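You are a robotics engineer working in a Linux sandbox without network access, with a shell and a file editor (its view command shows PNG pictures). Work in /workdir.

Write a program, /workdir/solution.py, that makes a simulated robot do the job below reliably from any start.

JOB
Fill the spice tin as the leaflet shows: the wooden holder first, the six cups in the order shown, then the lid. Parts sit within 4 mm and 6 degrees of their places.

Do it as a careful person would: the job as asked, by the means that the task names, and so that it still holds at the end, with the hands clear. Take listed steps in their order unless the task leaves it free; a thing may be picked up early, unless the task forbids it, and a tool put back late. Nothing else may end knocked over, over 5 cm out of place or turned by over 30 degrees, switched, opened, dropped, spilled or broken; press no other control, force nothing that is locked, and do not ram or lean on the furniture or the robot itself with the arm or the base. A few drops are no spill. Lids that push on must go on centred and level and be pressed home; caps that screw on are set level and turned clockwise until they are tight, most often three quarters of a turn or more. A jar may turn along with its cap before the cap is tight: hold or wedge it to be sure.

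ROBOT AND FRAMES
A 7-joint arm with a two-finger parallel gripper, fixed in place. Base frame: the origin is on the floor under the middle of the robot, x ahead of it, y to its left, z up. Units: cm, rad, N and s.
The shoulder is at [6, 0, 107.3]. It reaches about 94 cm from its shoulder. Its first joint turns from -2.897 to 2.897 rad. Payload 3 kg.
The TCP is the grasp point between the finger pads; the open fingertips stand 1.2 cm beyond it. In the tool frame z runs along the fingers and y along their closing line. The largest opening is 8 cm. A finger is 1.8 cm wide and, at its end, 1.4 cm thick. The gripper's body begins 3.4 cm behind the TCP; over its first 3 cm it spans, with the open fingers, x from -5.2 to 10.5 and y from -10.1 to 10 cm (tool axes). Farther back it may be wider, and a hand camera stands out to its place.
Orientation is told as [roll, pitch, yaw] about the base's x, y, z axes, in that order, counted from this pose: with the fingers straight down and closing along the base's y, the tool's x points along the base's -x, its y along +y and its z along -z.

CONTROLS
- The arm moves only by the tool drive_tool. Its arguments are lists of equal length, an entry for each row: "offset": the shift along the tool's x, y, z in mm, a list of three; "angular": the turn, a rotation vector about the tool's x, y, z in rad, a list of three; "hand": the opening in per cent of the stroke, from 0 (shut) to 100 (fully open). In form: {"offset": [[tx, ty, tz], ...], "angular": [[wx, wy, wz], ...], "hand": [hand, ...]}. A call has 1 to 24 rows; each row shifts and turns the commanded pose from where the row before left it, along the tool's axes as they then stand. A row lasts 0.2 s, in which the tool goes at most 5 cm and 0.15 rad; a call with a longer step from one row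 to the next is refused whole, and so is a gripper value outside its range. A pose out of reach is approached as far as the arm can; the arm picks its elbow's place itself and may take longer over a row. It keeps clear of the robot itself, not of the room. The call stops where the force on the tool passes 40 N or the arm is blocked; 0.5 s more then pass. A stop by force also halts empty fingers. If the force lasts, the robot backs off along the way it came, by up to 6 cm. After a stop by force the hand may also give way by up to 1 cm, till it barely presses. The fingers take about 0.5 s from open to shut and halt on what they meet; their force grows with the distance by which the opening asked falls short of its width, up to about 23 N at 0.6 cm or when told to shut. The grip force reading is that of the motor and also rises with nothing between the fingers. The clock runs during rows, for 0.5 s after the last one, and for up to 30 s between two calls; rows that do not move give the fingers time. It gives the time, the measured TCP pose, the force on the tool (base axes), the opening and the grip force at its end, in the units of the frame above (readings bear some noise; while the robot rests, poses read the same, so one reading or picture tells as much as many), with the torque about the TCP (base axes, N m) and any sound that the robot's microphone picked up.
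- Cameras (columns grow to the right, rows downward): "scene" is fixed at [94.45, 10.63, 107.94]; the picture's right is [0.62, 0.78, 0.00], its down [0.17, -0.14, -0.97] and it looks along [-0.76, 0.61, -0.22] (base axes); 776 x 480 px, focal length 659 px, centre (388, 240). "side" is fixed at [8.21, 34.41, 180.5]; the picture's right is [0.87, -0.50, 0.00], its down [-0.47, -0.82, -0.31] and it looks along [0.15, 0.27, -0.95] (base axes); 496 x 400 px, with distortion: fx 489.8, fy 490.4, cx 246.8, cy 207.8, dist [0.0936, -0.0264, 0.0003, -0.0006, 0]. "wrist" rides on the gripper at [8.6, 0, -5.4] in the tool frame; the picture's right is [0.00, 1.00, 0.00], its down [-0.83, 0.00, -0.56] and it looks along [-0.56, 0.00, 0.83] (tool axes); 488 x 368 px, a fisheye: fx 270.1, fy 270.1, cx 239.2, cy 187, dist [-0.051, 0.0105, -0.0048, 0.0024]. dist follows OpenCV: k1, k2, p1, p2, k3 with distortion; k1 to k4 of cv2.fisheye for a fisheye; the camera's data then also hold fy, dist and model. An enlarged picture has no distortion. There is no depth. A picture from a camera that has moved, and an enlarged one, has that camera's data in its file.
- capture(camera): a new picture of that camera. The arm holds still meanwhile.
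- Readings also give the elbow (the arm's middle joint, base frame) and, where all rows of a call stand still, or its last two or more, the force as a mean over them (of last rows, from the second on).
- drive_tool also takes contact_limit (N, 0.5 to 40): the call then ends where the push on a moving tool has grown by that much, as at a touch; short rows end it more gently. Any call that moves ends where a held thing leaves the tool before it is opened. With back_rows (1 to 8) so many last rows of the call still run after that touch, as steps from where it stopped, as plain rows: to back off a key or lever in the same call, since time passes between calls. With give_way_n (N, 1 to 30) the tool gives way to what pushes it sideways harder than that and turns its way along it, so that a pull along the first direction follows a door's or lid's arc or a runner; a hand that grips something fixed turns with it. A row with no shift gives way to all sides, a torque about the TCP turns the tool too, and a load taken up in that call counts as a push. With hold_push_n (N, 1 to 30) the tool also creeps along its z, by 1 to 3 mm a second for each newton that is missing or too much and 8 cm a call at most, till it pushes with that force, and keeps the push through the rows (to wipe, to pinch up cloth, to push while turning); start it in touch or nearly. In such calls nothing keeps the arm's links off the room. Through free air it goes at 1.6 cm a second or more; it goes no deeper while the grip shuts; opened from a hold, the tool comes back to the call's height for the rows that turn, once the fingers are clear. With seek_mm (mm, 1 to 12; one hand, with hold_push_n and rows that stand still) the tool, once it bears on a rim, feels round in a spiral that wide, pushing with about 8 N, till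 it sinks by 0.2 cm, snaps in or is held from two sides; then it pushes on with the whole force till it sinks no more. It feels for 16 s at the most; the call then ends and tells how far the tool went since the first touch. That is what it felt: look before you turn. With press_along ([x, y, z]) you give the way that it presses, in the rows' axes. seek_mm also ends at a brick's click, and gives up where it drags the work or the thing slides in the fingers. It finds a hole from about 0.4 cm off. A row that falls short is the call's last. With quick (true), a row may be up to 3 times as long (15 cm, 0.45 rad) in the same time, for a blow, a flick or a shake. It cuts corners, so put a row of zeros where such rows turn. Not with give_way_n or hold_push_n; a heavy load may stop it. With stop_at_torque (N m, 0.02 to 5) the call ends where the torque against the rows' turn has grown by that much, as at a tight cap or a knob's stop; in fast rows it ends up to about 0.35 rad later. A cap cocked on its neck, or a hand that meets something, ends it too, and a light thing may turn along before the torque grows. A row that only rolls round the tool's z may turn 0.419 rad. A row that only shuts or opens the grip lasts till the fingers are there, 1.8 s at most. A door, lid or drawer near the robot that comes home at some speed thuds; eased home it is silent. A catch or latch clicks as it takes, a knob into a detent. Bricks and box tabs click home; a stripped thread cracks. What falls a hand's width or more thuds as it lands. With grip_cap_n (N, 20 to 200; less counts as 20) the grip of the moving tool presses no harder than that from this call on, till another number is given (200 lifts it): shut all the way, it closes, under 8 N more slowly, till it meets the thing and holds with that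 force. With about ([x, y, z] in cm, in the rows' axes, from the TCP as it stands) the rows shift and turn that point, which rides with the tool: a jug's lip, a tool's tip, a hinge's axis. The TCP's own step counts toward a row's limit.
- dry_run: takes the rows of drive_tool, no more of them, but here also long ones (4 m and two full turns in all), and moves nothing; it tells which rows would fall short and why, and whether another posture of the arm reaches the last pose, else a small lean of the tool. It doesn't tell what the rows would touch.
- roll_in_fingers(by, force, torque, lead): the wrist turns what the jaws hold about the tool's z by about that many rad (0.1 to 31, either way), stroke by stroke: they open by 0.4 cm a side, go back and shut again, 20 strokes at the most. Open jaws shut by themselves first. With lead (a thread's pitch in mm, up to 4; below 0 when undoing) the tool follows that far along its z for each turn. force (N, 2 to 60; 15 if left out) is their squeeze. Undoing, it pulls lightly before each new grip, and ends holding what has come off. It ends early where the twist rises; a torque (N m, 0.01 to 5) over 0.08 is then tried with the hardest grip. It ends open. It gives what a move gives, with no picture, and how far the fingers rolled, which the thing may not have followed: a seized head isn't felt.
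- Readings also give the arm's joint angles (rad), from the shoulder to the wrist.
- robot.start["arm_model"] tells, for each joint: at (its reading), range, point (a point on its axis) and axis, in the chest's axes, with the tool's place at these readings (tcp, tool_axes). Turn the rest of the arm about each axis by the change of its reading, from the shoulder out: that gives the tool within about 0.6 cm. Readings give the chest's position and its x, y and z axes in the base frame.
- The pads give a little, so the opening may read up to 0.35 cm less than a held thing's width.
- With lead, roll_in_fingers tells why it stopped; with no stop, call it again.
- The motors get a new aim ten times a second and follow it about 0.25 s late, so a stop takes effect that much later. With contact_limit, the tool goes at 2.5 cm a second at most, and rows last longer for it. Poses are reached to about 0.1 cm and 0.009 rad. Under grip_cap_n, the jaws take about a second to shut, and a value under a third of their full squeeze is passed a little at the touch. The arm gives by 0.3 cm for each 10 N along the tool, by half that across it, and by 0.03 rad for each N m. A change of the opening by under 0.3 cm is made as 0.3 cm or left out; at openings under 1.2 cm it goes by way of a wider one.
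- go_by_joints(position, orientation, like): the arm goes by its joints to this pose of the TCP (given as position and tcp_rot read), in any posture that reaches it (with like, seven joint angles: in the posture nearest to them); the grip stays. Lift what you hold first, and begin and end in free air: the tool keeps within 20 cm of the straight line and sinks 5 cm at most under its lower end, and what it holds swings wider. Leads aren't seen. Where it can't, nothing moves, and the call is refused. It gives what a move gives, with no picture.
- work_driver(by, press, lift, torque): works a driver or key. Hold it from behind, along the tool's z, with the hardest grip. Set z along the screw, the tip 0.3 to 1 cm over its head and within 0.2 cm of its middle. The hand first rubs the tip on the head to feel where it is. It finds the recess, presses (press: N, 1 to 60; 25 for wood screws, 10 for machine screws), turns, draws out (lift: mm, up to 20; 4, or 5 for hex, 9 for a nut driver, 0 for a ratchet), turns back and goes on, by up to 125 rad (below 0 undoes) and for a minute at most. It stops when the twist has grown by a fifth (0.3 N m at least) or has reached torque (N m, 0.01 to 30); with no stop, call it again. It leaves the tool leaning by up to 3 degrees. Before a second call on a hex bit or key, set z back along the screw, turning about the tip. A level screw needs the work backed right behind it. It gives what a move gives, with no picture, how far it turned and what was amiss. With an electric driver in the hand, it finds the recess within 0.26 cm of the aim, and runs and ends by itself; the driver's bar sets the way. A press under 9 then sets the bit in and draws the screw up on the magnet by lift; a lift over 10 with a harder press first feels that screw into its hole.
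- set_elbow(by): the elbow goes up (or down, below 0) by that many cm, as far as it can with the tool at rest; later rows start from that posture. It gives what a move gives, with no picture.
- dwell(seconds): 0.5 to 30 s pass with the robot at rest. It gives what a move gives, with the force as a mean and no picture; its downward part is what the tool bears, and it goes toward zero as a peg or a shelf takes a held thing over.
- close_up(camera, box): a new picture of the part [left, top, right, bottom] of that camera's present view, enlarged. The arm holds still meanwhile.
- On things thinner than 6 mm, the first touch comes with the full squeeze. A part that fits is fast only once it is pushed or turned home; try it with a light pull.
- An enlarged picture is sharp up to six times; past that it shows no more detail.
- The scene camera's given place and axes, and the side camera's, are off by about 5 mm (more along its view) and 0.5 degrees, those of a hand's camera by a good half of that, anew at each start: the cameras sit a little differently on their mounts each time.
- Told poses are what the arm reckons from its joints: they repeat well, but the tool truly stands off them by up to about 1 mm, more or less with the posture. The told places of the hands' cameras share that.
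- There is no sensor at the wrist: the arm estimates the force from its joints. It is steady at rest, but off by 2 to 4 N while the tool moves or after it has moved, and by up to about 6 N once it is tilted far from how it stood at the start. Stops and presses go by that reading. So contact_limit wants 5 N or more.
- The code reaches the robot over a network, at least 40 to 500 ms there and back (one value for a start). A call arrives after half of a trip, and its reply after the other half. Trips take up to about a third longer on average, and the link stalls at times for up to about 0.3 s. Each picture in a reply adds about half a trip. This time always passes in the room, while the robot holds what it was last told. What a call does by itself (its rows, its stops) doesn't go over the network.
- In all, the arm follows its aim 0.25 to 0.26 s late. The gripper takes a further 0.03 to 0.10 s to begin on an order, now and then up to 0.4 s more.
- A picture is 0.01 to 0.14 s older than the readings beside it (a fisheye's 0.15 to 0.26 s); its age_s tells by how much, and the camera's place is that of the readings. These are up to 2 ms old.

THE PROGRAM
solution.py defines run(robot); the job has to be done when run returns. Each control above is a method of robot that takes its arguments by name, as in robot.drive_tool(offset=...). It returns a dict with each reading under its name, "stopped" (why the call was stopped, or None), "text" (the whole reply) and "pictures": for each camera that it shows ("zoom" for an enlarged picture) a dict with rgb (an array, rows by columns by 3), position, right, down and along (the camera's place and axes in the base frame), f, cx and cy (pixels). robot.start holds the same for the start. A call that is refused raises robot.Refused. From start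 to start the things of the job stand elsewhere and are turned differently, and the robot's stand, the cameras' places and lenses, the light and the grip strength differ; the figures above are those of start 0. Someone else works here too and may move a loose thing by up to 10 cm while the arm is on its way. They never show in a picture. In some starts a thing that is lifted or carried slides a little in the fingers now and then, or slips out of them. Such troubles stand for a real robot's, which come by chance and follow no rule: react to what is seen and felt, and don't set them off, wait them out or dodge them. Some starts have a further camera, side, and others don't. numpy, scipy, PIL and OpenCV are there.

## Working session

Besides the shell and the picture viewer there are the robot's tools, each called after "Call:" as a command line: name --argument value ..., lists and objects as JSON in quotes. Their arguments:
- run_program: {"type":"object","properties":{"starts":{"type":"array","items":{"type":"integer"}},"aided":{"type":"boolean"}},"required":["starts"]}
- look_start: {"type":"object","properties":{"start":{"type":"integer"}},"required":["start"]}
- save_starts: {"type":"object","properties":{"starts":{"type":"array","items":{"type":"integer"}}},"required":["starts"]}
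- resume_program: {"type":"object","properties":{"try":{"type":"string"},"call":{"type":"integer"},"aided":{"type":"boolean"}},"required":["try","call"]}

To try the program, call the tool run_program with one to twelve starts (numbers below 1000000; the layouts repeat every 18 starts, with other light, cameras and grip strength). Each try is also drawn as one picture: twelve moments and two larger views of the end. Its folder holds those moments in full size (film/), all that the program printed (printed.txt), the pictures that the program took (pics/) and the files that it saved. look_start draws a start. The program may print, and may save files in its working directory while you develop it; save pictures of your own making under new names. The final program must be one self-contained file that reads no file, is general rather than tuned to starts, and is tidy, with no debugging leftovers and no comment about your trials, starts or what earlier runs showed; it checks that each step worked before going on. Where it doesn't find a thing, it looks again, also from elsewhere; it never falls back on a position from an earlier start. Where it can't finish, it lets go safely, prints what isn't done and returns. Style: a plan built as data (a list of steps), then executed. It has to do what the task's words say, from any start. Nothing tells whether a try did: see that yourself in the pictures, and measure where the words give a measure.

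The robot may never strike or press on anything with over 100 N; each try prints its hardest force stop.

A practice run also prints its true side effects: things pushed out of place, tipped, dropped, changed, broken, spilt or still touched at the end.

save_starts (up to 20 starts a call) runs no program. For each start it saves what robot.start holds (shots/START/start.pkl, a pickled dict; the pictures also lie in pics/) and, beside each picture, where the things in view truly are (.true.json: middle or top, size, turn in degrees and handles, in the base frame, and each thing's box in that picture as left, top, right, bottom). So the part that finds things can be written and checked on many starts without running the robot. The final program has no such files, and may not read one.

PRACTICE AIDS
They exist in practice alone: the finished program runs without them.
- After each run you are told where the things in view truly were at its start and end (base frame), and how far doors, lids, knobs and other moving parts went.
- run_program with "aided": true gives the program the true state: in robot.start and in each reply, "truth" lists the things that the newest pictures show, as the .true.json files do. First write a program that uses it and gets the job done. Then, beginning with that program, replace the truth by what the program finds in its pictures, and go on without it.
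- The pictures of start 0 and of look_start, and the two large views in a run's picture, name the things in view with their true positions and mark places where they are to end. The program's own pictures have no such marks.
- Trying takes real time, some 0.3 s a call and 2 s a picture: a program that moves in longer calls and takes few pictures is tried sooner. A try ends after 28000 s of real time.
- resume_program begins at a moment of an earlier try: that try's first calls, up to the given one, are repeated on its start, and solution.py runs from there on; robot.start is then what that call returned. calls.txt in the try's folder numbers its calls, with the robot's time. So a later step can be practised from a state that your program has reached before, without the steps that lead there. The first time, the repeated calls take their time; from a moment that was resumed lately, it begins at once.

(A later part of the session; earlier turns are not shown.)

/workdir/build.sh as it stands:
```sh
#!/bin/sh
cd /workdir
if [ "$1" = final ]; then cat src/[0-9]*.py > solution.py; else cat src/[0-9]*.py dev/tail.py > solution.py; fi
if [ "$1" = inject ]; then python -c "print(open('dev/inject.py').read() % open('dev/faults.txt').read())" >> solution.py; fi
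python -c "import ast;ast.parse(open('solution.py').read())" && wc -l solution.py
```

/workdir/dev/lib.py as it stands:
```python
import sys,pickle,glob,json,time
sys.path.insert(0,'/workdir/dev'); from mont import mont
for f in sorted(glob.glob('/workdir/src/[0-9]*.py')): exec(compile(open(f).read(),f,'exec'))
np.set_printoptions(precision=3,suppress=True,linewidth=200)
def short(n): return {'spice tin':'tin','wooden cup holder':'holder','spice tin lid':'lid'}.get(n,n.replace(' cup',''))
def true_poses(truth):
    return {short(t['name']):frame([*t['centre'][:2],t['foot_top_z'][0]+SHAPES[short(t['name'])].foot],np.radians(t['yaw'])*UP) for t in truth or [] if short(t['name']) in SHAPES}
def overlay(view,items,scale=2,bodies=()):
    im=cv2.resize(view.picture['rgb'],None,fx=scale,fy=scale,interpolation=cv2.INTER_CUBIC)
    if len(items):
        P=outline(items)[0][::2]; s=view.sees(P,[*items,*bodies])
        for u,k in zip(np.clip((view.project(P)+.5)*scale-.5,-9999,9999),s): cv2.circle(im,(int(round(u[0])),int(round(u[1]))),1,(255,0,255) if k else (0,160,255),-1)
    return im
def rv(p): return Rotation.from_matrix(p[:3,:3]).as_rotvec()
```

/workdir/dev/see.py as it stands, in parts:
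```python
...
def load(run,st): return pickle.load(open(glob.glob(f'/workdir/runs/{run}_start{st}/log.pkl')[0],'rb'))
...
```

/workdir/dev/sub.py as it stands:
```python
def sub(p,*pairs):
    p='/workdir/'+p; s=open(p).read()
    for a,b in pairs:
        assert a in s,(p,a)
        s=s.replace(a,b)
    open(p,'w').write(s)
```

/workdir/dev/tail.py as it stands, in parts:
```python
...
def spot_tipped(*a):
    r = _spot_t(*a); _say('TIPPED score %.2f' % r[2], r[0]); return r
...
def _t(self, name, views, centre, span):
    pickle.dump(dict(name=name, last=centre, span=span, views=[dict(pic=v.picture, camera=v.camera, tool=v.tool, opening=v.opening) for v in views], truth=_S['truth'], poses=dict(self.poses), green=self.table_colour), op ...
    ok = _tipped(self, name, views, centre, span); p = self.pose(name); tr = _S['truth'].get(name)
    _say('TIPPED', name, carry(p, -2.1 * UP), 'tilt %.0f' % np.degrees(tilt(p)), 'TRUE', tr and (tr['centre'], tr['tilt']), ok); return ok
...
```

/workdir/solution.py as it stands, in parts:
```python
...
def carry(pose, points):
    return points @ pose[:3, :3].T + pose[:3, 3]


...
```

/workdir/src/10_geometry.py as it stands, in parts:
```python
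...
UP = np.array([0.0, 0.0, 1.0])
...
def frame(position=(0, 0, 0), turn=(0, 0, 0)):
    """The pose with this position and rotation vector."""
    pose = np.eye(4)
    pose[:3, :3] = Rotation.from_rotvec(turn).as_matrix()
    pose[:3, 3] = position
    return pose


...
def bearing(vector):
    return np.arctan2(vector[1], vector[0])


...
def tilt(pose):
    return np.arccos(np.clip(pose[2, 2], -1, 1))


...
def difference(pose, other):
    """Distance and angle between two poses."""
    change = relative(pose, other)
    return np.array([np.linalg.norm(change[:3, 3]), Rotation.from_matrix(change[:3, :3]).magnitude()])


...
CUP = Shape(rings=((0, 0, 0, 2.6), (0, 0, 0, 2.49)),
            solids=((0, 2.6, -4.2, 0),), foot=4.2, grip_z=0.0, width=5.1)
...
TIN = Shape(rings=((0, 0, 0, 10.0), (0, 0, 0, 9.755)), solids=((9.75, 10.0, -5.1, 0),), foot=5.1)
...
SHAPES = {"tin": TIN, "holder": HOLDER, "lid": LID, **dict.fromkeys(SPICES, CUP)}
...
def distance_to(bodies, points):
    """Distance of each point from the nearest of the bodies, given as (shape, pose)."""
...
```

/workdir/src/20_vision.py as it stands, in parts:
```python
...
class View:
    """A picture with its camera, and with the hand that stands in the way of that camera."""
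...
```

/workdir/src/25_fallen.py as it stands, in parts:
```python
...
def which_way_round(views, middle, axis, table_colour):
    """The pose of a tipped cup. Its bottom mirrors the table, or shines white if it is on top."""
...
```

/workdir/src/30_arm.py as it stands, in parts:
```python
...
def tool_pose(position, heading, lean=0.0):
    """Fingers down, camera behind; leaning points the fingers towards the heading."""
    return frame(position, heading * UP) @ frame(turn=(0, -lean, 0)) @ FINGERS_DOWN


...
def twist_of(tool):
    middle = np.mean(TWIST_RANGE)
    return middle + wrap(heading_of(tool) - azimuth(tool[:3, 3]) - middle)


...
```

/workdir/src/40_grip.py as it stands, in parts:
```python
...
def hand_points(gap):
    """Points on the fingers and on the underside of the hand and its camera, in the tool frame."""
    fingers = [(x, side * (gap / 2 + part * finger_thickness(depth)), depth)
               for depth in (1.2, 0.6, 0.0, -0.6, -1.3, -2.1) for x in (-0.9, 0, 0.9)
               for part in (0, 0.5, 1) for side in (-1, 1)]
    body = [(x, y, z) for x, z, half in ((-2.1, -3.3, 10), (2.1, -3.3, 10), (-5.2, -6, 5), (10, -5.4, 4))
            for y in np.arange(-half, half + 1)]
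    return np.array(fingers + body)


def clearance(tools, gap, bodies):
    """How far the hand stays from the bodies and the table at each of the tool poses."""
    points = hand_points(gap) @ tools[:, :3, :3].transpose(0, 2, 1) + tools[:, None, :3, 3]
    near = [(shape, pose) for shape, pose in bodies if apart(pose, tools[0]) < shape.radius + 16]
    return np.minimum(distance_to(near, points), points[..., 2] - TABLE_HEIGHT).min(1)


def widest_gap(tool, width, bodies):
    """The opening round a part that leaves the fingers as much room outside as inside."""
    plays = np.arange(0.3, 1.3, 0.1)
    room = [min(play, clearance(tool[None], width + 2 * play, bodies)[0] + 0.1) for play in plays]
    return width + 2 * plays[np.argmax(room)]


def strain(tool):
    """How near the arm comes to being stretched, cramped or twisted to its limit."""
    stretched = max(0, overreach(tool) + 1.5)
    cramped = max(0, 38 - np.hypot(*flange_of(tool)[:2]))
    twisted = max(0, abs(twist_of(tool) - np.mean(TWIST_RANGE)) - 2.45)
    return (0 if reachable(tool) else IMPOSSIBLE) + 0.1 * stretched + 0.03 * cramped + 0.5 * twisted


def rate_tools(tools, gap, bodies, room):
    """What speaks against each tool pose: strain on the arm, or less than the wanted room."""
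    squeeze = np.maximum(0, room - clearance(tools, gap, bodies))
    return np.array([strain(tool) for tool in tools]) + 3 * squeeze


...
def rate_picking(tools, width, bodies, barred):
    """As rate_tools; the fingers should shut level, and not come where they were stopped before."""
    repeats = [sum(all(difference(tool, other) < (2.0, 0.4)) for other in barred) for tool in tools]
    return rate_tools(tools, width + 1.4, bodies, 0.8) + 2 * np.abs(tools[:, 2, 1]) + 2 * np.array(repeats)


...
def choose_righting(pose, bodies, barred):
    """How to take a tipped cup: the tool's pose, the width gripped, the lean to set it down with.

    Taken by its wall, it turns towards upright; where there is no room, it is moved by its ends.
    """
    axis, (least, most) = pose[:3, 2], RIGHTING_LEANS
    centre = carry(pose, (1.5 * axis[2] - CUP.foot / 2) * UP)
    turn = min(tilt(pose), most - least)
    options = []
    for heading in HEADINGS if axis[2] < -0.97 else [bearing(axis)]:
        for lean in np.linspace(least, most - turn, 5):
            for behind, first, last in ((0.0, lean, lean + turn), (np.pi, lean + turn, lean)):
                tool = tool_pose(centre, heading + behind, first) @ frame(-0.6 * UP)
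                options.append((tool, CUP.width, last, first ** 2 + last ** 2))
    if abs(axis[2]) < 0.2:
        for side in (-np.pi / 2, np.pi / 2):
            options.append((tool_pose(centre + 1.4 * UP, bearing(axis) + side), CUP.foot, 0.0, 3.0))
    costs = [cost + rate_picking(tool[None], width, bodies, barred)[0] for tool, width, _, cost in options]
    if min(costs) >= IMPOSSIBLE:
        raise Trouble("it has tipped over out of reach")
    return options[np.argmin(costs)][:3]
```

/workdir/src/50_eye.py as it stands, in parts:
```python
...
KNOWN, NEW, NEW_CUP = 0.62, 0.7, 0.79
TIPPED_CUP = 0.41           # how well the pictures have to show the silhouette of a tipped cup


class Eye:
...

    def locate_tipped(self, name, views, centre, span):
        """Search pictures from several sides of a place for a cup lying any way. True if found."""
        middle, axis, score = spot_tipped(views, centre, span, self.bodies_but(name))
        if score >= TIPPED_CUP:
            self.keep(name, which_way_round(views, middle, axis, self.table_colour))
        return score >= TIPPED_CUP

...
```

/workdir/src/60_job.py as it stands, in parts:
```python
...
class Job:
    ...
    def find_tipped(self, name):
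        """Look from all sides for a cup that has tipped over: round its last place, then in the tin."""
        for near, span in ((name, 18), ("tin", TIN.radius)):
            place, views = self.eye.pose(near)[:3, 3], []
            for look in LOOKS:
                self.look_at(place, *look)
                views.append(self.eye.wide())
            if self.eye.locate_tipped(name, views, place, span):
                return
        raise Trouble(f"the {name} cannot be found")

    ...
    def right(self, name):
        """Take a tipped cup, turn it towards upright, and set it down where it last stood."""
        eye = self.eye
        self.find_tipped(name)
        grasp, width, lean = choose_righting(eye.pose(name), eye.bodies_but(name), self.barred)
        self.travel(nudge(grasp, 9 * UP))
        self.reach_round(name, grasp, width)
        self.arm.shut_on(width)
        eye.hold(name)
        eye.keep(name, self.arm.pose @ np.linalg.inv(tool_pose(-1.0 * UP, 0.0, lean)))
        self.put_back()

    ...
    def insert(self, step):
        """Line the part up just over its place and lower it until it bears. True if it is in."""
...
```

```bash
cd /workdir && cat > dev/r2.py <<'E'
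exec(open('/workdir/dev/lib.py').read())
import collections
seen=collections.Counter(); _rest=at_rest
for f in sorted(glob.glob('/workdir/runs/03[0-4]*/tipped*.pkl')):
    s=pickle.load(open(f,'rb')); t=s['truth'].get(s['name']); span=s.get('span',18)
    key=(f.split('/')[3],s['name'],span); seen[key]+=1
    if seen[key]>1 or not t: continue
    V=[View(v['pic'],v['camera'],v['tool'],v['opening']) for v in s['views']]
    B=[(SHAPES[n],p) for n,p in s['poses'].items() if n!=s['name']]
    at_rest=_rest; m,a,q=spot_tipped(V,s['last'],span,B); c=np.array(t['centre'])
    def at_rest(M,A,b):
        k=np.linalg.norm((M-c)[:,:2],axis=1)>5; return _rest(M[k],A[k],b)
    m2,a2,q2=spot_tipped(V,s['last'],span,B)
    print(key,'tilt',t['tilt'],'z',c[2],'q %.2f err %.1f'%(q,np.linalg.norm(m-c)),'false %.2f'%q2,flush=True)
E
timeout 570 python dev/r2.py
```

```text
('030_start68', 'mustard', 18) tilt 180 z 76.1 q 0.73 err 0.0 false 0.29
('030_start68', 'turmeric', 18) tilt 180 z 76.1 q 0.66 err 0.1 false 0.29
('030_start69', 'chilli', 18) tilt 90 z 76.6 q 0.55 err 0.1 false 0.32
('030_start70', 'turmeric', 18) tilt 180 z 76.1 q 0.67 err 0.0 false 0.25
('030_start72', 'fennel', 18) tilt 90 z 76.6 q 0.54 err 0.1 false 0.28
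('030_start72', 'salt', 18) tilt 90 z 76.6 q 0.33 err 50.6 false 0.33
('030_start73', 'fennel', 18) tilt 90 z 76.6 q 0.58 err 0.1 false 0.25
('030_start74', 'cumin', 18) tilt 180 z 76.1 q 0.62 err 0.1 false 0.23
('030_start74', 'turmeric', 18) tilt 51 z 77.1 q 0.56 err 0.2 false 0.25
('031_start70', 'turmeric', 18) tilt 180 z 76.1 q 0.68 err 0.1 false 0.26
('031_start71', 'salt', 18) tilt 180 z 76.1 q 0.35 err 101.1 false 0.35
('031_start72', 'mustard', 18) tilt 180 z 76.1 q 0.70 err 0.0 false 0.26
('031_start74', 'cumin', 18) tilt 90 z 76.6 q 0.42 err 0.1 false 0.28
('031_start74', 'turmeric', 18) tilt 90 z 76.6 q 0.54 err 0.1 false 0.27
('031_start75', 'turmeric', 18) tilt 180 z 77.0 q 0.56 err 0.2 false 0.26
('031_start76', 'salt', 18) tilt 90 z 76.6 q 0.62 err 0.0 false 0.26
('031_start76', 'mustard', 18) tilt 180 z 76.1 q 0.68 err 0.1 false 0.28
('031_start77', 'chilli', 18) tilt 180 z 76.1 q 0.64 err 0.0 false 0.24
('032_start67', 'cumin', 18) tilt 180 z 76.1 q 0.62 err 0.1 false 0.29
('032_start71', 'cumin', 18) tilt 90 z 76.6 q 0.66 err 0.0 false 0.25
('032_start71', 'salt', 18) tilt 180 z 76.1 q 0.61 err 0.1 false 0.25
('032_start71', 'mustard', 18) tilt 180 z 76.1 q 0.64 err 0.0 false 0.29
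('032_start78', 'chilli', 18) tilt 90 z 76.6 q 0.56 err 0.1 false 0.31
('032_start79', 'salt', 18) tilt 90 z 76.6 q 0.58 err 0.1 false 0.26
('032_start80', 'chilli', 18) tilt 90 z 76.6 q 0.61 err 0.2 false 0.27
('032_start80', 'turmeric', 18) tilt 164 z 76.7 q 0.59 err 0.2 false 0.28
('032_start80', 'salt', 18) tilt 180 z 76.1 q 0.64 err 0.1 false 0.26
('032_start81', 'mustard', 18) tilt 180 z 76.1 q 0.77 err 0.0 false 0.28
('032_start82', 'mustard', 18) tilt 90 z 76.6 q 0.60 err 0.1 false 0.28
('032_start83', 'turmeric', 18) tilt 47 z 77.1 q 0.61 err 0.2 false 0.26
('033_start87', 'mustard', 18) tilt 84 z 77.7 q 0.28 err 19.4 false 0.28
('034_start86', 'fennel', 10.0) tilt 120 z 77.6 q 0.40 err 0.1 false 0.27
('034_start86', 'fennel', 18) tilt 120 z 77.6 q 0.31 err 32.1 false 0.31
('034_start87', 'cumin', 10.0) tilt 77 z 77.6 q 0.38 err 0.3 false 0.24
('034_start87', 'cumin', 18) tilt 77 z 77.6 q 0.40 err 0.1 false 0.28
('034_start87', 'mustard', 10.0) tilt 74 z 77.6 q 0.36 err 0.2 false 0.21
('034_start87', 'mustard', 18) tilt 74 z 77.6 q 0.37 err 0.1 false 0.29
('034_start89', 'salt', 18) tilt 89 z 77.6 q 0.42 err 0.2 false 0.24
('034_start90', 'salt', 10.0) tilt 50 z 77.5 q 0.43 err 0.2 false 0.18
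('034_start90', 'salt', 18) tilt 50 z 77.5 q 0.39 err 0.2 false 0.24
('034_start91', 'turmeric', 18) tilt 90 z 76.6 q 0.58 err 0.1 false 0.28
('034_start91', 'mustard', 10.0) tilt 91 z 77.6 q 0.37 err 0.3 false 0.20
('034_start91', 'mustard', 18) tilt 91 z 77.6 q 0.40 err 0.1 false 0.24
```

```bash
cd /workdir && python - <<'E'
import sys; sys.path.insert(0,'dev')
from sub import sub
sub('src/40_grip.py',
("for part in (0, 0.5, 1) for side","for part in np.linspace(0, 1, 5) for side"),
('''    """As rate_tools; the fingers should shut level, and not come where they were stopped before."""
    repeats = [sum(all(difference(tool, other) < (2.0, 0.4)) for other in barred) for tool in tools]
    return rate_tools(tools, width + 1.4, bodies, 0.8) + 2 * np.abs(tools[:, 2, 1]) + 2 * np.array(repeats)
''','''    """As rate_tools; the fingers should fit in, shut level, and keep off grasps that were barred."""
    blocked = clearance(tools, width + 0.6, bodies) < 0.1
    slant = np.abs(tools[:, 2, 1])
    repeats = np.array([sum(all(difference(tool, bar) < (1.0, 0.4)) for bar in barred) for tool in tools])
    return rate_tools(tools, width + 1.4, bodies, 0.8) + 8 * blocked + 2 * slant + 2 * repeats
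'''),
('''the tool's pose, the width gripped, the lean to set it down with.
''','''the tool's pose, the width gripped, the grip to set it down with.
'''),
("""                options.append((tool, CUP.width, last, first ** 2 + last ** 2))
    if abs(axis[2]) < 0.2:
        for side in (-np.pi / 2, np.pi / 2):
            options.append((tool_pose(centre + 1.4 * UP, bearing(axis) + side), CUP.foot, 0.0, 3.0))
""","""                options.append((tool, CUP.width, tool_pose(-1.0 * UP, 0.0, last), first ** 2 + last ** 2))
    lying = pose @ frame(-CUP.foot / 2 * UP, (0, -np.pi / 2, 0))
    for rise in (1.4, 2.2, 2.9) if abs(axis[2]) < 0.6 else ():
        grip = tool_pose((CUP.radius + rise - CUP.foot) * UP, 0.0)
        for side in (-np.pi / 2, np.pi / 2):
            options.append((lying @ tool_pose(rise * UP, side), CUP.foot, grip, 2 + 0.7 * rise))
"""),
)
sub('src/50_eye.py',
("TIPPED_CUP = 0.41           # how well the pictures have to show the silhouette of a tipped cup\n",""),
("def locate_tipped(self, name, views, centre, span):","def locate_tipped(self, name, views, centre, span, least):"),
("score >= TIPPED_CUP","score >= least"),
)
sub('src/60_job.py',
("""        for near, span in ((name, 18), ("tin", TIN.radius)):
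""","""        for near, span, least_match in ((name, 18, 0.4), ("tin", TIN.radius, 0.32)):
"""),
("name, views, place, span):","name, views, place, span, least_match):"),
("grasp, width, lean = choose_righting","grasp, width, grip = choose_righting"),
("np.linalg.inv(tool_pose(-1.0 * UP, 0.0, lean))","np.linalg.inv(grip)"),
)
sub('dev/tail.py',("views, centre, span):","views, centre, span, least):"),("views, centre, span); p","views, centre, span, least); p"))
E
cat > dev/r3.py <<'E'
exec(open('/workdir/dev/lib.py').read())
for f in sys.argv[1:]:
    s=pickle.load(open(f,'rb')); t=s['truth'].get(s['name']); span=s.get('span',18)
    V=[View(v['pic'],v['camera'],v['tool'],v['opening']) for v in s['views']]
    B=[(SHAPES[n],p) for n,p in s['poses'].items() if n!=s['name']]
    m,a,q=spot_tipped(V,s['last'],span,B); p=which_way_round(V,m,a,s['green'])
    tool,w,g=choose_righting(p,B,[]); gap=widest_gap(tool,w,B)
    print(f[-28:],'tilt %.0f true'%np.degrees(tilt(p)),t['tilt'],'w',w,'rel',tool[:3,3]-m,'z',tool[:3,2],'gap %.1f clr %.2f'%(gap,clearance(tool[None],gap,B)[0]))
E
python dev/r3.py runs/034_start86/tipped105_10.pkl runs/034_start87/tipped156_10.pkl runs/034_start87/tipped370_10.pkl runs/034_start90/tipped183_10.pkl runs/034_start91/tipped258_10.pkl $(ls runs/034_start89/tipped*|head -1) $(ls runs/032_start8[0-3]/tipped*|head -8)
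```

```text
034_start86/tipped105_10.pkl tilt 63 true 120 w 5.1 rel [-0.041  0.968  0.784] z [ 0.026 -0.606 -0.795] gap 6.1 clr -0.28
034_start87/tipped156_10.pkl tilt 78 true 77 w 5.1 rel [0.387 0.402 0.602] z [-0.301 -0.314 -0.9  ] gap 5.7 clr -0.13
034_start87/tipped370_10.pkl tilt 69 true 74 w 5.1 rel [0.068 0.751 0.725] z [-0.039 -0.433 -0.9  ] gap 5.7 clr -0.57
034_start90/tipped183_10.pkl tilt 47 true 50 w 5.1 rel [-0.027  0.964  1.259] z [ 0.01  -0.36  -0.933] gap 5.9 clr 0.21
034_start91/tipped258_10.pkl tilt 88 true 91 w 4.2 rel [ 0.003 -0.05   1.399] z [-0.002  0.035 -0.999] gap 4.8 clr -0.09
034_start89/tipped183_18.pkl tilt 87 true 89 w 4.2 rel [-0.056 -0.037  1.398] z [ 0.04   0.026 -0.999] gap 5.0 clr -0.09
ns/032_start80/tipped123.pkl tilt 90 true 90 w 5.1 rel [ 0.185 -0.184  0.54 ] z [-0.309  0.306 -0.9  ] gap 7.5 clr 1.18
ns/032_start80/tipped166.pkl tilt 171 true 164 w 5.1 rel [-0.319  0.178  2.001] z [ 0.149 -0.409 -0.9  ] gap 7.5 clr 1.01
ns/032_start80/tipped182.pkl tilt 90 true 90 w 5.1 rel [0.051 0.427 0.418] z [-0.086 -0.712 -0.697] gap 7.5 clr 1.54
ns/032_start80/tipped304.pkl tilt 180 true 180 w 5.1 rel [0.43  0.    1.918] z [-0.717  0.    -0.697] gap 7.5 clr 2.54
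ns/032_start80/tipped395.pkl tilt 90 true 90 w 5.1 rel [-0.416  0.111  0.418] z [ 0.693 -0.185 -0.697] gap 7.5 clr 1.54
uns/032_start80/tipped72.pkl tilt 180 true 180 w 5.1 rel [-0.214  0.15   2.04 ] z [ 0.356 -0.249 -0.9  ] gap 7.5 clr 2.67
ns/032_start81/tipped188.pkl tilt 180 true 180 w 5.1 rel [0.43  0.    1.918] z [-0.717  0.    -0.697] gap 7.5 clr 1.20
ns/032_start81/tipped265.pkl tilt 90 true 90 w 5.1 rel [0.239 0.106 0.54 ] z [-0.398 -0.176 -0.9  ] gap 5.7 clr 0.16
```

```bash
cd /workdir && sed -i 's/for rise in (1.4, 2.2, 2.9)/for rise in (1.4, 2.0, 2.6, 3.1)/' src/40_grip.py && cat >> dev/r3.py <<'E'
    lying = p @ frame(-CUP.foot / 2 * UP, (0, -np.pi / 2, 0))
    T=np.array([lying @ tool_pose(r * UP, s) for r in (1.4,2.0,2.6,3.1) for s in (-np.pi/2,np.pi/2)])
    print('     ',m,a,clearance(T,4.8,B).round(2),rate_picking(T,4.2,B,[]).round(1))
E
python dev/r3.py runs/034_start86/tipped105_10.pkl runs/034_start87/tipped156_10.pkl runs/034_start87/tipped370_10.pkl runs/034_start91/tipped258_10.pkl $(ls runs/034_start89/tipped*|head -1)
```

```text
034_start86/tipped105_10.pkl tilt 63 true 120 w 5.1 rel [-0.062  0.968  0.788] z [ 0.039 -0.603 -0.797] gap 5.7 clr -0.28
      [31.882 60.212 77.687] [-0.057  0.889  0.455] [-0.7  -0.7  -0.67 -0.67 -0.14 -0.14 -0.12 -0.12] [13.4 13.4 13.3 13.3 11.7 11.7 11.7 11.7]
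034_start87/tipped156_10.pkl tilt 78 true 77 w 5.1 rel [0.383 0.401 0.6  ] z [-0.301 -0.314 -0.9  ] gap 5.7 clr -0.07
      [15.437 64.293 77.392] [-0.677 -0.708 -0.2  ] [-0.11 -0.11 -0.12 -0.12 -0.12 -0.12 -0.11 -0.11] [61.4 11.1 61.4 11.1 61.4 11.2 61.3 11. ]
034_start87/tipped370_10.pkl tilt 70 true 74 w 5.1 rel [0.07  0.745 0.72 ] z [-0.041 -0.433 -0.9  ] gap 5.7 clr -0.54
      [15.361 64.382 77.788] [0.088 0.934 0.347] [-0.09 -0.09 -0.12 -0.12 -0.12 -0.12 -0.11 -0.11] [11.4 11.4 11.4 11.4 11.4 11.4 11.3 11.3]
034_start91/tipped258_10.pkl tilt 89 true 91 w 4.2 rel [ 0.006 -0.08   3.099] z [-0.002  0.026 -1.   ] gap 5.0 clr 0.30
      [11.838 64.6   77.666] [-0.073  0.997  0.026] [-0.11 -0.11 -0.12 -0.12 -0.02 -0.02  0.3   0.3 ] [11.3 11.3 10.8 10.8 10.8 10.8  1.6  1.6]
034_start89/tipped183_18.pkl tilt 88 true 89 w 4.2 rel [-0.113 -0.073  3.097] z [ 0.037  0.023 -0.999] gap 4.8 clr 0.12
      [12.601 64.505 77.455] [-0.841 -0.539 -0.043] [-0.11 -0.11 -0.07 -0.07 -0.05 -0.05  0.12  0.12] [61.1 10.8 61.1 10.8 60.8 10.6 52.5  2.2]
```

```bash
cd /workdir && python - <<'E'
import sys; sys.path.insert(0,'dev')
from sub import sub
sub('src/40_grip.py',
("""    lying = pose @ frame(-CUP.foot / 2 * UP, (0, -np.pi / 2, 0))
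    for rise in (1.4, 2.0, 2.6, 3.1) if abs(axis[2]) < 0.6 else ():
""","""    middle = carry(pose, -CUP.foot / 2 * UP)
    for rise in (1.4, 2.2, 2.8, 3.2) if abs(axis[2]) < 0.4 else ():
"""),
("""            options.append((lying @ tool_pose(rise * UP, side), CUP.foot, grip, 2 + 0.7 * rise))
""","""            tool = tool_pose(middle + rise * UP, bearing(axis) + side)
            options.append((tool, CUP.foot, grip, 2 + 0.7 * rise))
"""))
E
sed -i '/lying = /,$d' dev/r3.py; python dev/r3.py runs/034_start86/tipped105_10.pkl runs/034_start87/tipped156_10.pkl runs/034_start87/tipped370_10.pkl runs/034_start91/tipped258_10.pkl $(ls runs/034_start89/tipped*|head -1); ./build.sh inject; echo "ATTEMPTS = 8" >> solution.py
```

```text
034_start86/tipped105_10.pkl tilt 63 true 120 w 5.1 rel [-0.045  0.966  0.778] z [ 0.028 -0.609 -0.793] gap 6.9 clr -0.30
034_start87/tipped156_10.pkl tilt 79 true 77 w 4.2 rel [-0.  -0.   3.2] z [-0.  0. -1.] gap 5.8 clr 0.30
034_start87/tipped370_10.pkl tilt 69 true 74 w 4.2 rel [-0.  -0.   3.2] z [ 0. -0. -1.] gap 6.2 clr 0.74
034_start91/tipped258_10.pkl tilt 89 true 91 w 4.2 rel [ 0.  -0.   3.2] z [ 0.  0. -1.] gap 5.0 clr 0.27
034_start89/tipped183_18.pkl tilt 87 true 89 w 4.2 rel [-0.  -0.   3.2] z [-0.  0. -1.] gap 5.2 clr 0.38
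1428 solution.py
```

Call:
run_program --starts '[86,87,89,91,93,95]' --aided true

```text
start 86: the program ran to its end; ended at 1422 s after 744 calls; force stops 0; side effects: none; picture: runs/035_start86/film.png
truly, at the start (base frame, cm): spice tin middle [29.9, 65.5, 76.6], turned -174.0 degrees; wooden cup holder middle [4.6, 65.5, 76.1], turned -170.0 degrees; turmeric cup middle [47.0, 47.6, 76.1], turned -168.0 degrees; chilli cup middle [-0.4, 45.6, 76.1], turned -154.0 degrees; fennel cup middle [32.7, 40.0, 76.1], turned -81.0 degrees; cumin cup middle [45.2, 38.9, 76.1], turned 5.0 degrees; mustard cup middle [32.7, 48.9, 76.1], turned 30.0 degrees; salt cup middle [18.0, 45.5, 76.1], turned -139.0 degrees; spice tin lid middle [56.6, 64.4, 75.6], turned -83.0 degrees
truly, at the end (base frame, cm): spice tin middle [30.6, 66.8, 76.6], turned -173.0 degrees; wooden cup holder middle [30.5, 66.5, 76.5], turned 172.0 degrees; turmeric cup middle [36.6, 65.8, 76.5], turned 122.0 degrees; chilli cup middle [34.3, 71.5, 76.5], turned 161.0 degrees; fennel cup middle [28.2, 72.4, 76.5], turned -141.0 degrees; cumin cup middle [24.2, 67.5, 76.5], turned 114.0 degrees; mustard cup middle [26.7, 61.6, 77.5], turned -175.0 degrees; salt cup middle [32.7, 60.9, 76.5], turned -115.0 degrees; spice tin lid middle [56.6, 64.4, 75.6], turned -83.0 degrees
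INJECT ('slip', 'cumin', 'bring', 0.75)
cumin: injected slip
INJECT ('slip', 'fennel', 'bring', 0.8)
fennel: injected slip
fennel: it had tipped over
fennel: it had tipped over
INJECT ('slip', 'salt', 'bring', 0.8)
salt: injected slip
INJECT ('slip', 'mustard', 'bring', 0.85)
mustard: injected slip
mustard: the fingers have not shut on it
mustard: the fingers do not get round it
mustard: the fingers do not get round it
mustard: the fingers do not get round it
mustard: it is not between the fingers
mustard: it is not between the fingers
mustard: the fingers have not shut on it
Stopped (mustard: given up after 8 attempts). Not done: mustard, lid.

start 87: the program ran to its end; ended at 2161 s after 1308 calls; force stops 0; side effects: none; picture: runs/035_start87/film.png
truly, at the start (base frame, cm): spice tin middle [18.6, 69.6, 76.6], turned -179.0 degrees; wooden cup holder middle [-7.6, 70.1, 76.1], turned 1.0 degrees; turmeric cup middle [38.8, 49.7, 76.1], turned 44.0 degrees; chilli cup middle [-11.1, 52.7, 76.1], turned 180.0 degrees; fennel cup middle [48.2, 52.1, 76.1], turned -155.0 degrees; cumin cup middle [12.1, 49.4, 76.1], turned -59.0 degrees; mustard cup middle [22.0, 51.2, 76.1], turned -169.0 degrees; salt cup middle [1.6, 47.7, 76.1], turned -88.0 degrees; spice tin lid middle [42.8, 69.8, 75.6], turned 177.0 degrees
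truly, at the end (base frame, cm): spice tin middle [18.6, 69.6, 76.6], turned -179.0 degrees; wooden cup holder middle [18.5, 69.8, 76.5], turned -1.0 degrees; turmeric cup middle [24.7, 69.6, 76.5], turned -119.0 degrees; chilli cup middle [21.8, 75.0, 76.5], turned 134.0 degrees; fennel cup middle [15.5, 75.1, 76.5], turned -85.0 degrees; cumin cup middle [12.3, 69.8, 76.5], turned 155.0 degrees; mustard cup middle [22.5, 51.9, 76.6], turned -20.0 degrees; salt cup middle [21.5, 64.3, 76.5], turned -79.0 degrees; spice tin lid middle [42.8, 69.8, 75.6], turned 177.0 degrees
INJECT ('slip', 'turmeric', 'bring', 0.75)
turmeric: injected slip
INJECT ('slip', 'cumin', 'bring', 0.8)
cumin: injected slip
cumin: it had tipped over
INJECT ('slip', 'mustard', 'bring', 0.85)
mustard: injected slip
mustard: it had tipped over
mustard: it had tipped over
mustard: the fingers do not get round it
mustard: it had tipped over
mustard: it had tipped over
mustard: it had tipped over
mustard: it had tipped over
Stopped (mustard: given up after 8 attempts). Not done: mustard, lid.

start 89: the program ran to its end; ended at 2584 s after 1338 calls; force stops 0; side effects: none; picture: runs/035_start89/film.png
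truly, at the start (base frame, cm): spice tin middle [15.4, 69.8, 76.6], turned 176.0 degrees; wooden cup holder middle [-8.6, 68.3, 76.1], turned -173.0 degrees; turmeric cup middle [26.3, 53.6, 76.1], turned 23.0 degrees; chilli cup middle [-16.5, 48.5, 76.1], turned 135.0 degrees; fennel cup middle [45.8, 53.5, 76.1], turned 22.0 degrees; cumin cup middle [9.7, 52.6, 76.1], turned -179.0 degrees; mustard cup middle [18.3, 52.3, 76.1], turned 179.0 degrees; salt cup middle [-7.1, 51.7, 76.1], turned 101.0 degrees; spice tin lid middle [40.2, 73.8, 75.6], turned -179.0 degrees
truly, at the end (base frame, cm): spice tin middle [15.4, 69.9, 76.6], turned 176.0 degrees; wooden cup holder middle [15.4, 69.9, 76.5], turned -178.0 degrees; turmeric cup middle [21.6, 70.1, 76.5], turned -55.0 degrees; chilli cup middle [18.4, 75.4, 76.5], turned -133.0 degrees; fennel cup middle [12.1, 75.2, 76.5], turned 89.0 degrees; cumin cup middle [9.3, 69.8, 76.5], turned 37.0 degrees; mustard cup middle [18.3, 52.3, 76.1], turned 179.0 degrees; salt cup middle [12.5, 64.4, 77.5], turned 117.0 degrees; spice tin lid middle [40.2, 73.8, 75.6], turned -179.0 degrees
INJECT ('slip', 'chilli', 'bring', 0.8)
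chilli: injected slip
chilli: it had tipped over
chilli: it had tipped over
INJECT ('slip', 'cumin', 'bring', 0.85)
cumin: injected slip
INJECT ('slip', 'salt', 'bring', 0.85)
salt: injected slip
salt: the fingers do not get round it
salt: the fingers do not get round it
salt: the fingers do not get round it
salt: the fingers do not get round it
salt: the fingers do not get round it
salt: the fingers do not get round it
salt: the fingers do not get round it
Stopped (salt: given up after 8 attempts). Not done: salt, mustard, lid.

start 91: the program ran to its end; ended at 1093 s after 649 calls; force stops 0; side effects: none; picture: runs/035_start91/film.png
truly, at the start (base frame, cm): spice tin middle [14.7, 70.1, 76.6], turned -168.0 degrees; wooden cup holder middle [-9.6, 70.4, 76.1], turned -6.0 degrees; turmeric cup middle [30.4, 48.2, 76.1], turned 114.0 degrees; chilli cup middle [-14.9, 53.1, 76.1], turned -159.0 degrees; fennel cup middle [8.4, 45.1, 76.1], turned 169.0 degrees; cumin cup middle [-12.0, 44.4, 76.1], turned 90.0 degrees; mustard cup middle [19.5, 49.3, 76.1], turned -81.0 degrees; salt cup middle [-2.0, 45.4, 76.1], turned -89.0 degrees; spice tin lid middle [40.8, 68.8, 75.6], turned -11.0 degrees
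truly, at the end (base frame, cm): spice tin middle [14.7, 70.1, 76.6], turned -168.0 degrees; wooden cup holder middle [14.8, 70.1, 76.5], turned 2.0 degrees; turmeric cup middle [21.0, 70.4, 76.5], turned 20.0 degrees; chilli cup middle [17.6, 75.6, 76.5], turned 166.0 degrees; fennel cup middle [11.4, 75.3, 76.5], turned -153.0 degrees; cumin cup middle [8.5, 69.9, 76.5], turned -82.0 degrees; mustard cup middle [11.9, 64.6, 76.5], turned 85.0 degrees; salt cup middle [18.2, 64.9, 76.5], turned -77.0 degrees; spice tin lid middle [14.8, 70.0, 80.2], turned 12.0 degrees
INJECT ('slip', 'turmeric', 'bring', 0.75)
turmeric: injected slip
cumin: it is not between the fingers
INJECT ('slip', 'cumin', 'bring', 0.8)
cumin: injected slip
cumin: it slipped out of the fingers
INJECT ('slip', 'mustard', 'bring', 0.85)
mustard: injected slip
mustard: it had tipped over
mustard: it had tipped over
The tin is filled and its lid is on.

start 93: the program ran to its end; ended at 908 s after 530 calls; force stops 0; side effects: none; picture: runs/035_start93/film.png
truly, at the start (base frame, cm): spice tin middle [11.3, 74.0, 76.6], turned 165.0 degrees; wooden cup holder middle [-14.8, 73.1, 76.1], turned 94.0 degrees; turmeric cup middle [43.9, 56.9, 76.1], turned 35.0 degrees; chilli cup middle [-18.2, 56.2, 76.1], turned -27.0 degrees; fennel cup middle [25.5, 55.3, 76.1], turned -108.0 degrees; cumin cup middle [34.1, 51.3, 76.1], turned 161.0 degrees; mustard cup middle [17.1, 54.8, 76.1], turned 1.0 degrees; salt cup middle [-5.6, 56.1, 76.1], turned 89.0 degrees; spice tin lid middle [38.4, 74.9, 75.6], turned -176.0 degrees
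truly, at the end (base frame, cm): spice tin middle [11.3, 74.0, 76.6], turned 165.0 degrees; wooden cup holder middle [11.3, 74.1, 76.5], turned 65.0 degrees; turmeric cup middle [17.5, 74.8, 76.5], turned -29.0 degrees; chilli cup middle [13.9, 79.8, 76.5], turned -42.0 degrees; fennel cup middle [7.7, 79.3, 76.5], turned -42.0 degrees; cumin cup middle [5.2, 73.6, 76.5], turned -15.0 degrees; mustard cup middle [8.7, 68.5, 76.5], turned -84.0 degrees; salt cup middle [14.9, 69.1, 76.5], turned -153.0 degrees; spice tin lid middle [11.2, 74.2, 80.2], turned -150.0 degrees
INJECT ('slip', 'chilli', 'bring', 0.8)
chilli: injected slip
chilli: it had tipped over
INJECT ('slip', 'cumin', 'bring', 0.85)
cumin: injected slip
INJECT ('slip', 'salt', 'bring', 0.85)
salt: injected slip
INJECT ('slip', 'mustard', 'bring', 0.75)
mustard: injected slip
The tin is filled and its lid is on.

start 95: the program ran to its end; ended at 710 s after 445 calls; force stops 0; side effects: none; picture: runs/035_start95/film.png
truly, at the start (base frame, cm): spice tin middle [21.2, 70.7, 76.6], turned 176.0 degrees; wooden cup holder middle [-3.6, 72.2, 76.1], turned -177.0 degrees; turmeric cup middle [37.7, 49.2, 76.1], turned -146.0 degrees; chilli cup middle [-6.3, 50.2, 76.1], turned 12.0 degrees; fennel cup middle [46.2, 52.5, 76.1], turned -94.0 degrees; cumin cup middle [26.6, 49.3, 76.1], turned -75.0 degrees; mustard cup middle [59.0, 55.3, 76.1], turned 64.0 degrees; salt cup middle [11.2, 49.7, 76.1], turned 105.0 degrees; spice tin lid middle [50.6, 71.2, 75.6], turned -92.0 degrees
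truly, at the end (base frame, cm): spice tin middle [21.2, 70.7, 76.6], turned 176.0 degrees; wooden cup holder middle [21.3, 70.8, 76.5], turned 178.0 degrees; turmeric cup middle [27.4, 70.6, 76.5], turned 94.0 degrees; chilli cup middle [24.6, 76.0, 76.5], turned -26.0 degrees; fennel cup middle [18.4, 76.3, 76.5], turned -30.0 degrees; cumin cup middle [15.1, 71.0, 76.5], turned 110.0 degrees; mustard cup middle [17.9, 65.5, 76.5], turned 28.0 degrees; salt cup middle [24.2, 65.3, 76.5], turned 128.0 degrees; spice tin lid middle [21.1, 70.7, 80.2], turned -69.0 degrees
turmeric: the fingers do not get round it
INJECT ('slip', 'turmeric', 'bring', 0.75)
turmeric: injected slip
INJECT ('slip', 'cumin', 'bring', 0.8)
cumin: injected slip
cumin: it slipped out of the fingers
fennel: it slipped out of the fingers
INJECT ('slip', 'mustard', 'bring', 0.85)
mustard: injected slip
The tin is filled and its lid is on.
```

```bash
cd /workdir && grep -c "^INJECT" runs/035*/printed.txt | tr '\n' ' '; echo; for s in 87:mustard 89:salt 86:mustard; do echo == $s; sed -n "/INJECT ('slip', '${s#*:}'/,\$p" runs/035_start${s%:*}/dev.txt | grep -E "^TIPPED ${s#*:}|TROUBLE|contact_limit|pick must" | sed -E "s/\{'contact_limit': 7.0\}//; s/ tw [-0-9.]+//; s/ j3 .*j7 [-0-9.]+//; s/: the force.*//; s/ yaw.*TRUE/ TRUE/" | cut -c1-175 | head -26; done
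```

```text
runs/035_start86/printed.txt:4 runs/035_start87/printed.txt:3 runs/035_start89/printed.txt:3 runs/035_start91/printed.txt:3 runs/035_start93/printed.txt:4 runs/035_start95/printed.txt:3 
== 87:mustard
TROUBLE injected slip
TIPPED mustard [16.51 62.87 83.  ] tilt 0 TRUE ([15.3, 64.3, 77.6], 90) False
TIPPED mustard [15.4  64.37 77.46] tilt 90 TRUE ([15.3, 64.3, 77.6], 90) True
     mv find/right t874 n17  to [15.38 64.4  80.61] lean 0.00 err [-0.02  0.03 -0.05] 0.004 F [-0.2 -0.5  2.5] op 5.36   
     mv find/right/put_back t890 n43  to [22.07 51.23 79.57] lean 0.00 err [0.07 0.07 0.77] 0.005 F [ 2.4 -0.5  3.5] op 4.15  stopped in row 15
TROUBLE it had tipped over
TIPPED mustard [21.61 51.31 76.6 ] tilt 90 TRUE ([21.6, 51.3, 76.6], 90) True
     mv find/right t1085 n17  to [21.72 51.3  77.95] lean 0.00 err [ 0.11 -0.01 -0.05] 0.004 F [-0.2  0.   2. ] op 6.55   
     mv find/right/put_back t1100 n43  to [22.05 51.19 77.89] lean 0.00 err [0.05 0.03 0.89] 0.004 F [0.7 1.  1.5] op 3.08  stopped in row 15
TROUBLE it had tipped over
TIPPED mustard [22.49 52.04 76.6 ] tilt 90 TRUE ([22.4, 52.0, 76.6], 89) True
     mv find/right t1296 n17  to [22.77 52.45 77.87] lean -0.79 err [0.14 0.   0.85] 0.006 F [ 2.1 -2.6  1.8] op 5.66  stopped in row 14
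TROUBLE the fingers do not get round it
TIPPED mustard [22.49 52.06 76.6 ] tilt 90 TRUE ([22.4, 52.0, 76.6], 89) True
     mv find/right t1486 n17  to [22.53 52.05 77.93] lean -0.00 err [ 0.04 -0.01 -0.07] 0.001 F [ 1.  -1.2  2.5] op 6.56   
     mv find/right/put_back t1500 n43  to [21.97 51.15 77.85] lean -0.00 err [-0.03 -0.01  0.85] 0.003 F [-0.1 -1.4  1.7] op 3.07  stopped in row 14
TROUBLE it had tipped over
TIPPED mustard [22.24 51.98 76.6 ] tilt 90 TRUE ([22.2, 52.0, 76.6], 89) True
     mv find/right t1696 n17  to [22.32 51.98 77.96] lean 0.00 err [ 0.08  0.   -0.04] 0.002 F [-0.6 -1.5  1.5] op 6.6   
     mv find/right/put_back t1711 n43  to [21.99 51.23 77.85] lean 0.00 err [-0.01  0.07  0.85] 0.004 F [ 2.4 -0.4  3.7] op 3.06  stopped in row 14
TROUBLE it had tipped over
TIPPED mustard [22.26 52.12 76.6 ] tilt 90 TRUE ([22.2, 52.1, 76.6], 89) True
     mv find/right t1912 n17  to [22.36 52.15 77.94] lean -0.00 err [ 0.1   0.03 -0.06] 0.004 F [0.1 0.1 2.5] op 6.6   
     mv find/right/put_back t1926 n43  to [22.01 51.2  77.87] lean 0.01 err [0.01 0.04 0.87] 0.005 F [3.  0.  1.4] op 3.07  stopped in row 14
TROUBLE it had tipped over
TIPPED mustard [22.   52.19 76.6 ] tilt 90 TRUE ([22.0, 52.2, 76.6], 90) True
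== 89:salt
TROUBLE injected slip
TIPPED salt [16.   63.85 83.01] tilt 0 TRUE ([12.5, 64.4, 77.5], 45) False
TIPPED salt [12.48 64.38 77.39] tilt 43 TRUE ([12.5, 64.4, 77.5], 45) True
     mv find/right t1056 n17  to [12.97 64.96 79.86] lean -0.04 err [0.01 0.04 1.07] 0.009 F [ 0.5 -2.   1. ] op 5.67  stopped in row 14
TROUBLE the fingers do not get round it
TIPPED salt [12.48 64.38 77.39] tilt 43 TRUE ([12.5, 64.4, 77.5], 45) False
TIPPED salt [12.5  64.37 77.49] tilt 42 TRUE ([12.5, 64.4, 77.5], 45) True
     mv find/right t1302 n17  to [13.16 65.14 79.98] lean -0.29 err [0.05 0.09 1.1 ] 0.009 F [ 0.2 -0.2  2.4] op 5.68  stopped in row 14
TROUBLE the fingers do not get round it
TIPPED salt [12.5  64.37 77.49] tilt 42 TRUE ([12.5, 64.4, 77.5], 45) False
TIPPED salt [12.45 64.37 77.43] tilt 43 TRUE ([12.5, 64.4, 77.5], 45) True
     mv find/right t1558 n17  to [13.16 65.19 80.07] lean 0.45 err [0.03 0.07 1.3 ] 0.005 F [ 1.4 -0.5  4.9] op 5.68  stopped in row 13
TROUBLE the fingers do not get round it
TIPPED salt [12.45 64.37 77.43] tilt 43 TRUE ([12.5, 64.4, 77.5], 45) False
TIPPED salt [12.45 64.34 77.43] tilt 44 TRUE ([12.5, 64.4, 77.5], 45) True
     mv find/right t1810 n17  to [12.91 64.9  79.84] lean -0.04 err [-0.03  0.02  1.02] 0.005 F [-1.5 -2.   1.4] op 5.68  stopped in row 14
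TROUBLE the fingers do not get round it
TIPPED salt [12.45 64.34 77.43] tilt 44 TRUE ([12.5, 64.4, 77.5], 45) False
TIPPED salt [12.47 64.42 77.43] tilt 43 TRUE ([12.5, 64.4, 77.5], 45) True
     mv find/right t2063 n17  to [13.1  65.15 80.  ] lean -0.30 err [-0.    0.05  1.2 ] 0.008 F [-2.4 -2.2  0. ] op 5.68  stopped in row 14
TROUBLE the fingers do not get round it
TIPPED salt [12.47 64.42 77.43] tilt 43 TRUE ([12.5, 64.4, 77.5], 45) False
TIPPED salt [12.46 64.37 77.45] tilt 43 TRUE ([12.5, 64.4, 77.5], 45) True
     mv find/right t2310 n17  to [13.15 65.13 80.06] lean 0.45 err [0.01 0.01 1.26] 0.003 F [-0.1 -3.7  2.1] op 5.68  stopped in row 14
TROUBLE the fingers do not get round it
TIPPED salt [12.46 64.37 77.45] tilt 43 TRUE ([12.5, 64.4, 77.5], 45) False
== 86:mustard
TROUBLE injected slip
#197 pick must OK q [0.92] at [24.39 61.78 78.87] d [-0.01 -0.01 -0.02] tilt [-39.7  21.6] TRUE err [-1.51  0.78  1.07] tilt 52 inhand [-3.66  1.36  6.58]
     mv pick t954 n17  to [24.11 62.   78.51] lean -0.53 err [-0.07 -0.03  0.03] 0.005 F [ 1.2 -0.2  0.9] op 7.51   
#198 pick must OK q [0.87, 0.88, 0.87, 0.88] at [24.37 61.79 78.84] d [-0.02  0.   -0.03] tilt [-39.7  21.6] TRUE err [-1.53  0.79  1.04] tilt 52 inhand [ 0.46 -0.04 -0.11]
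TROUBLE the fingers have not shut on it
#219 pick must OK q [0.93] at [24.74 61.88 78.91] d [-0.   -0.    0.02] tilt [-41.8  16.9] TRUE err [-1.56  0.58  1.01] tilt 52 inhand [-3.63  1.31  6.52]
     mv pick t1036 n17  to [24.21 61.72 80.47] lean -0.54 err [-0.29 -0.38  1.95] 0.007 F [-0.3 -0.5 -0.3] op 5.71  stopped in row 10
TROUBLE the fingers do not get round it
#244 pick must OK q [0.91] at [24.81 61.99 78.84] d [-0.05 -0.03 -0.07] tilt [-41.8  17.1] TRUE err [-1.59  0.69  0.94] tilt 52 inhand [ 3.27 -1.44  6.78]
     mv pick t1110 n17  to [24.63 62.13 78.67] lean 0.49 err [ 0.06 -0.08  0.21] 0.008 F [ 0.5 -0.8  0.6] op 7.1  stopped in row 17
TROUBLE the fingers do not get round it
#265 pick must OK q [0.92] at [24.84 61.99 78.82] d [-0.05 -0.01 -0.07] tilt [-41.5  17.3] TRUE err [-1.56  0.69  0.92] tilt 52 inhand [ 3.99 -0.03  7.45]
     mv pick t1177 n17  to [25.12 61.85 80.71] lean 0.45 err [-0.   -0.02  1.49] 0.002 F [ 0.1 -0.2  0.4] op 5.71  stopped in row 12
TROUBLE the fingers do not get round it
#286 pick must OK q [1.0] at [24.84 61.98 78.83] d [-0.02 -0.04 -0.02] tilt [-41.7  17.3] TRUE err [-1.56  0.68  0.93] tilt 52 inhand [ 6.58 -0.37  5.23]
     mv pick t1244 n17  to [25.04 61.78 79.19] lean 0.85 err [-0.08 -0.06 -0.04] 0.004 F [ 1.8 -0.5 -0.7] op 7.49   
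#287 pick must FAIL q [0.0, 0.0, 0.0, 0.0] at [24.84 61.98 78.83] d [-0.  0. -0.] tilt [-41.7  17.3] TRUE err [-1.56  0.68  0.93] tilt 52 inhand [0.45 0.09 0.04]
TROUBLE it is not between the fingers
#308 pick must OK q [0.99] at [24.82 61.98 78.82] d [-0.04 -0.01 -0.07] tilt [-41.7  17.3] TRUE err [-1.58  0.68  0.92] tilt 52 inhand [ 6.63 -0.16  5.26]
     mv pick t1311 n17  to [25.04 61.78 79.2 ] lean 0.86 err [-0.06 -0.07 -0.01] 0.005 F [ 2.   0.4 -0.4] op 7.49   
#309 pick must FAIL q [0.0, 0.0, 0.0, 0.0] at [24.82 61.98 78.82] d [-0. -0.  0.] tilt [-41.7  17.3] TRUE err [-1.58  0.68  0.92] tilt 52 inhand [0.47 0.09 0.04]
TROUBLE it is not between the fingers
#333 pick must OK q [0.91] at [24.86 62.01 78.9 ] d [-0.04  0.    0.  ] tilt [-41.7  17. ] TRUE err [-1.54  0.71  1.  ] tilt 52 inhand [-4.66  0.11  6.95]
     mv pick t1387 n17  to [25.11 61.86 79.36] lean -0.55 err [-0.03 -0.02  0.07] 0.003 F [1.1 0.1 2. ] op 7.51   
#334 pick must OK q [0.83, 0.84, 0.86, 0.85] at [24.85 61.99 78.89] d [-0.01 -0.02 -0.01] tilt [-41.7  17. ] TRUE err [-1.55  0.69  0.99] tilt 52 inhand [-0.49 -0.01  0.25]
TROUBLE the fingers have not shut on it
```

```bash
cd /workdir && cat > dev/r4.py <<'E'
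exec(open('/workdir/dev/lib.py').read())
for f in sys.argv[1:]:
    s=pickle.load(open(f,'rb')); t=s['truth'].get(s['name']); span=s.get('span',18)
    V=[View(v['pic'],v['camera'],v['tool'],v['opening']) for v in s['views']]
    B=[(SHAPES[n],p) for n,p in s['poses'].items() if n!=s['name']]
    m,a,q=spot_tipped(V,s['last'],span,B); p=which_way_round(V,m,a,s['green']); print(f,m,p[:3,2],s['poses']['tin'][:3,3])
    _r=rate_picking
    def rate_picking(T,w,B,b):
        c=_r(T,w,B,b); P=carry(T[0],hand_points(w+0.6)); d=np.minimum(distance_to(B,P),P[:,2]-74)
        print('  w',w,'z',T[0][:3,2],'twist %.2f strain %.2f clr %.2f cost %.2f'%(twist_of(T[0]),strain(T[0]),d.min(),c[0]),hand_points(w+.6)[d.argmin()]); return c
    choose_righting(p,B,[]); rate_picking=_r
E
ls runs/035_start87/tipped* | tr '\n' ' '; python dev/r4.py $(ls -tr runs/035_start87/tipped*_18.pkl | tail -5 | head -1) | awk '!s[$0]++' | head -22
```

```text
runs/035_start87/tipped142_10.pkl runs/035_start87/tipped142_18.pkl runs/035_start87/tipped256_10.pkl runs/035_start87/tipped256_18.pkl runs/035_start87/tipped337_18.pkl runs/035_start87/tipped420_18.pkl runs/035_start87/tipped501_18.pkl runs/035_start87/tipped582_18.pkl runs/035_start87/tipped666_18.pkl runs/035_start87/tipped751_18.pkl runs/035_start87/tipped420_18.pkl [22.487 52.046 76.6  ] [0.318 0.948 0.   ] [18.621 69.672 79.033]
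  w 5.1 z [-0.228 -0.68  -0.697] twist -0.02 strain 0.00 clr 0.18 cost 1.87 [-5.2  2.  -6. ]
  w 5.1 z [-0.138 -0.412 -0.9  ] twist 3.13 strain 0.00 clr -0.94 cost 13.22 [10.  -4.  -5.4]
  w 4.2 z [ 0. -0. -1.] twist -1.59 strain 0.00 clr 2.27 cost 0.00 [ 2.1  9.  -3.3]
  w 4.2 z [-0.  0. -1.] twist 1.55 strain 0.00 clr 2.27 cost 0.00 [-2.1 -9.  -3.3]
  w 4.2 z [ 0. -0. -1.] twist -1.59 strain 0.00 clr 3.07 cost 0.00 [ 2.1  9.  -3.3]
  w 4.2 z [-0.  0. -1.] twist 1.55 strain 0.00 clr 3.07 cost 0.00 [-2.1 -9.  -3.3]
  w 4.2 z [ 0. -0. -1.] twist -1.59 strain 0.00 clr 3.67 cost 0.00 [ 2.1  9.  -3.3]
  w 4.2 z [-0.  0. -1.] twist 1.55 strain 0.00 clr 3.67 cost 0.00 [-2.1 -9.  -3.3]
  w 4.2 z [ 0. -0. -1.] twist -1.59 strain 0.00 clr 4.07 cost 0.00 [ 2.1  9.  -3.3]
  w 4.2 z [-0.  0. -1.] twist 1.55 strain 0.00 clr 4.07 cost 0.00 [-2.1 -9.  -3.3]
```

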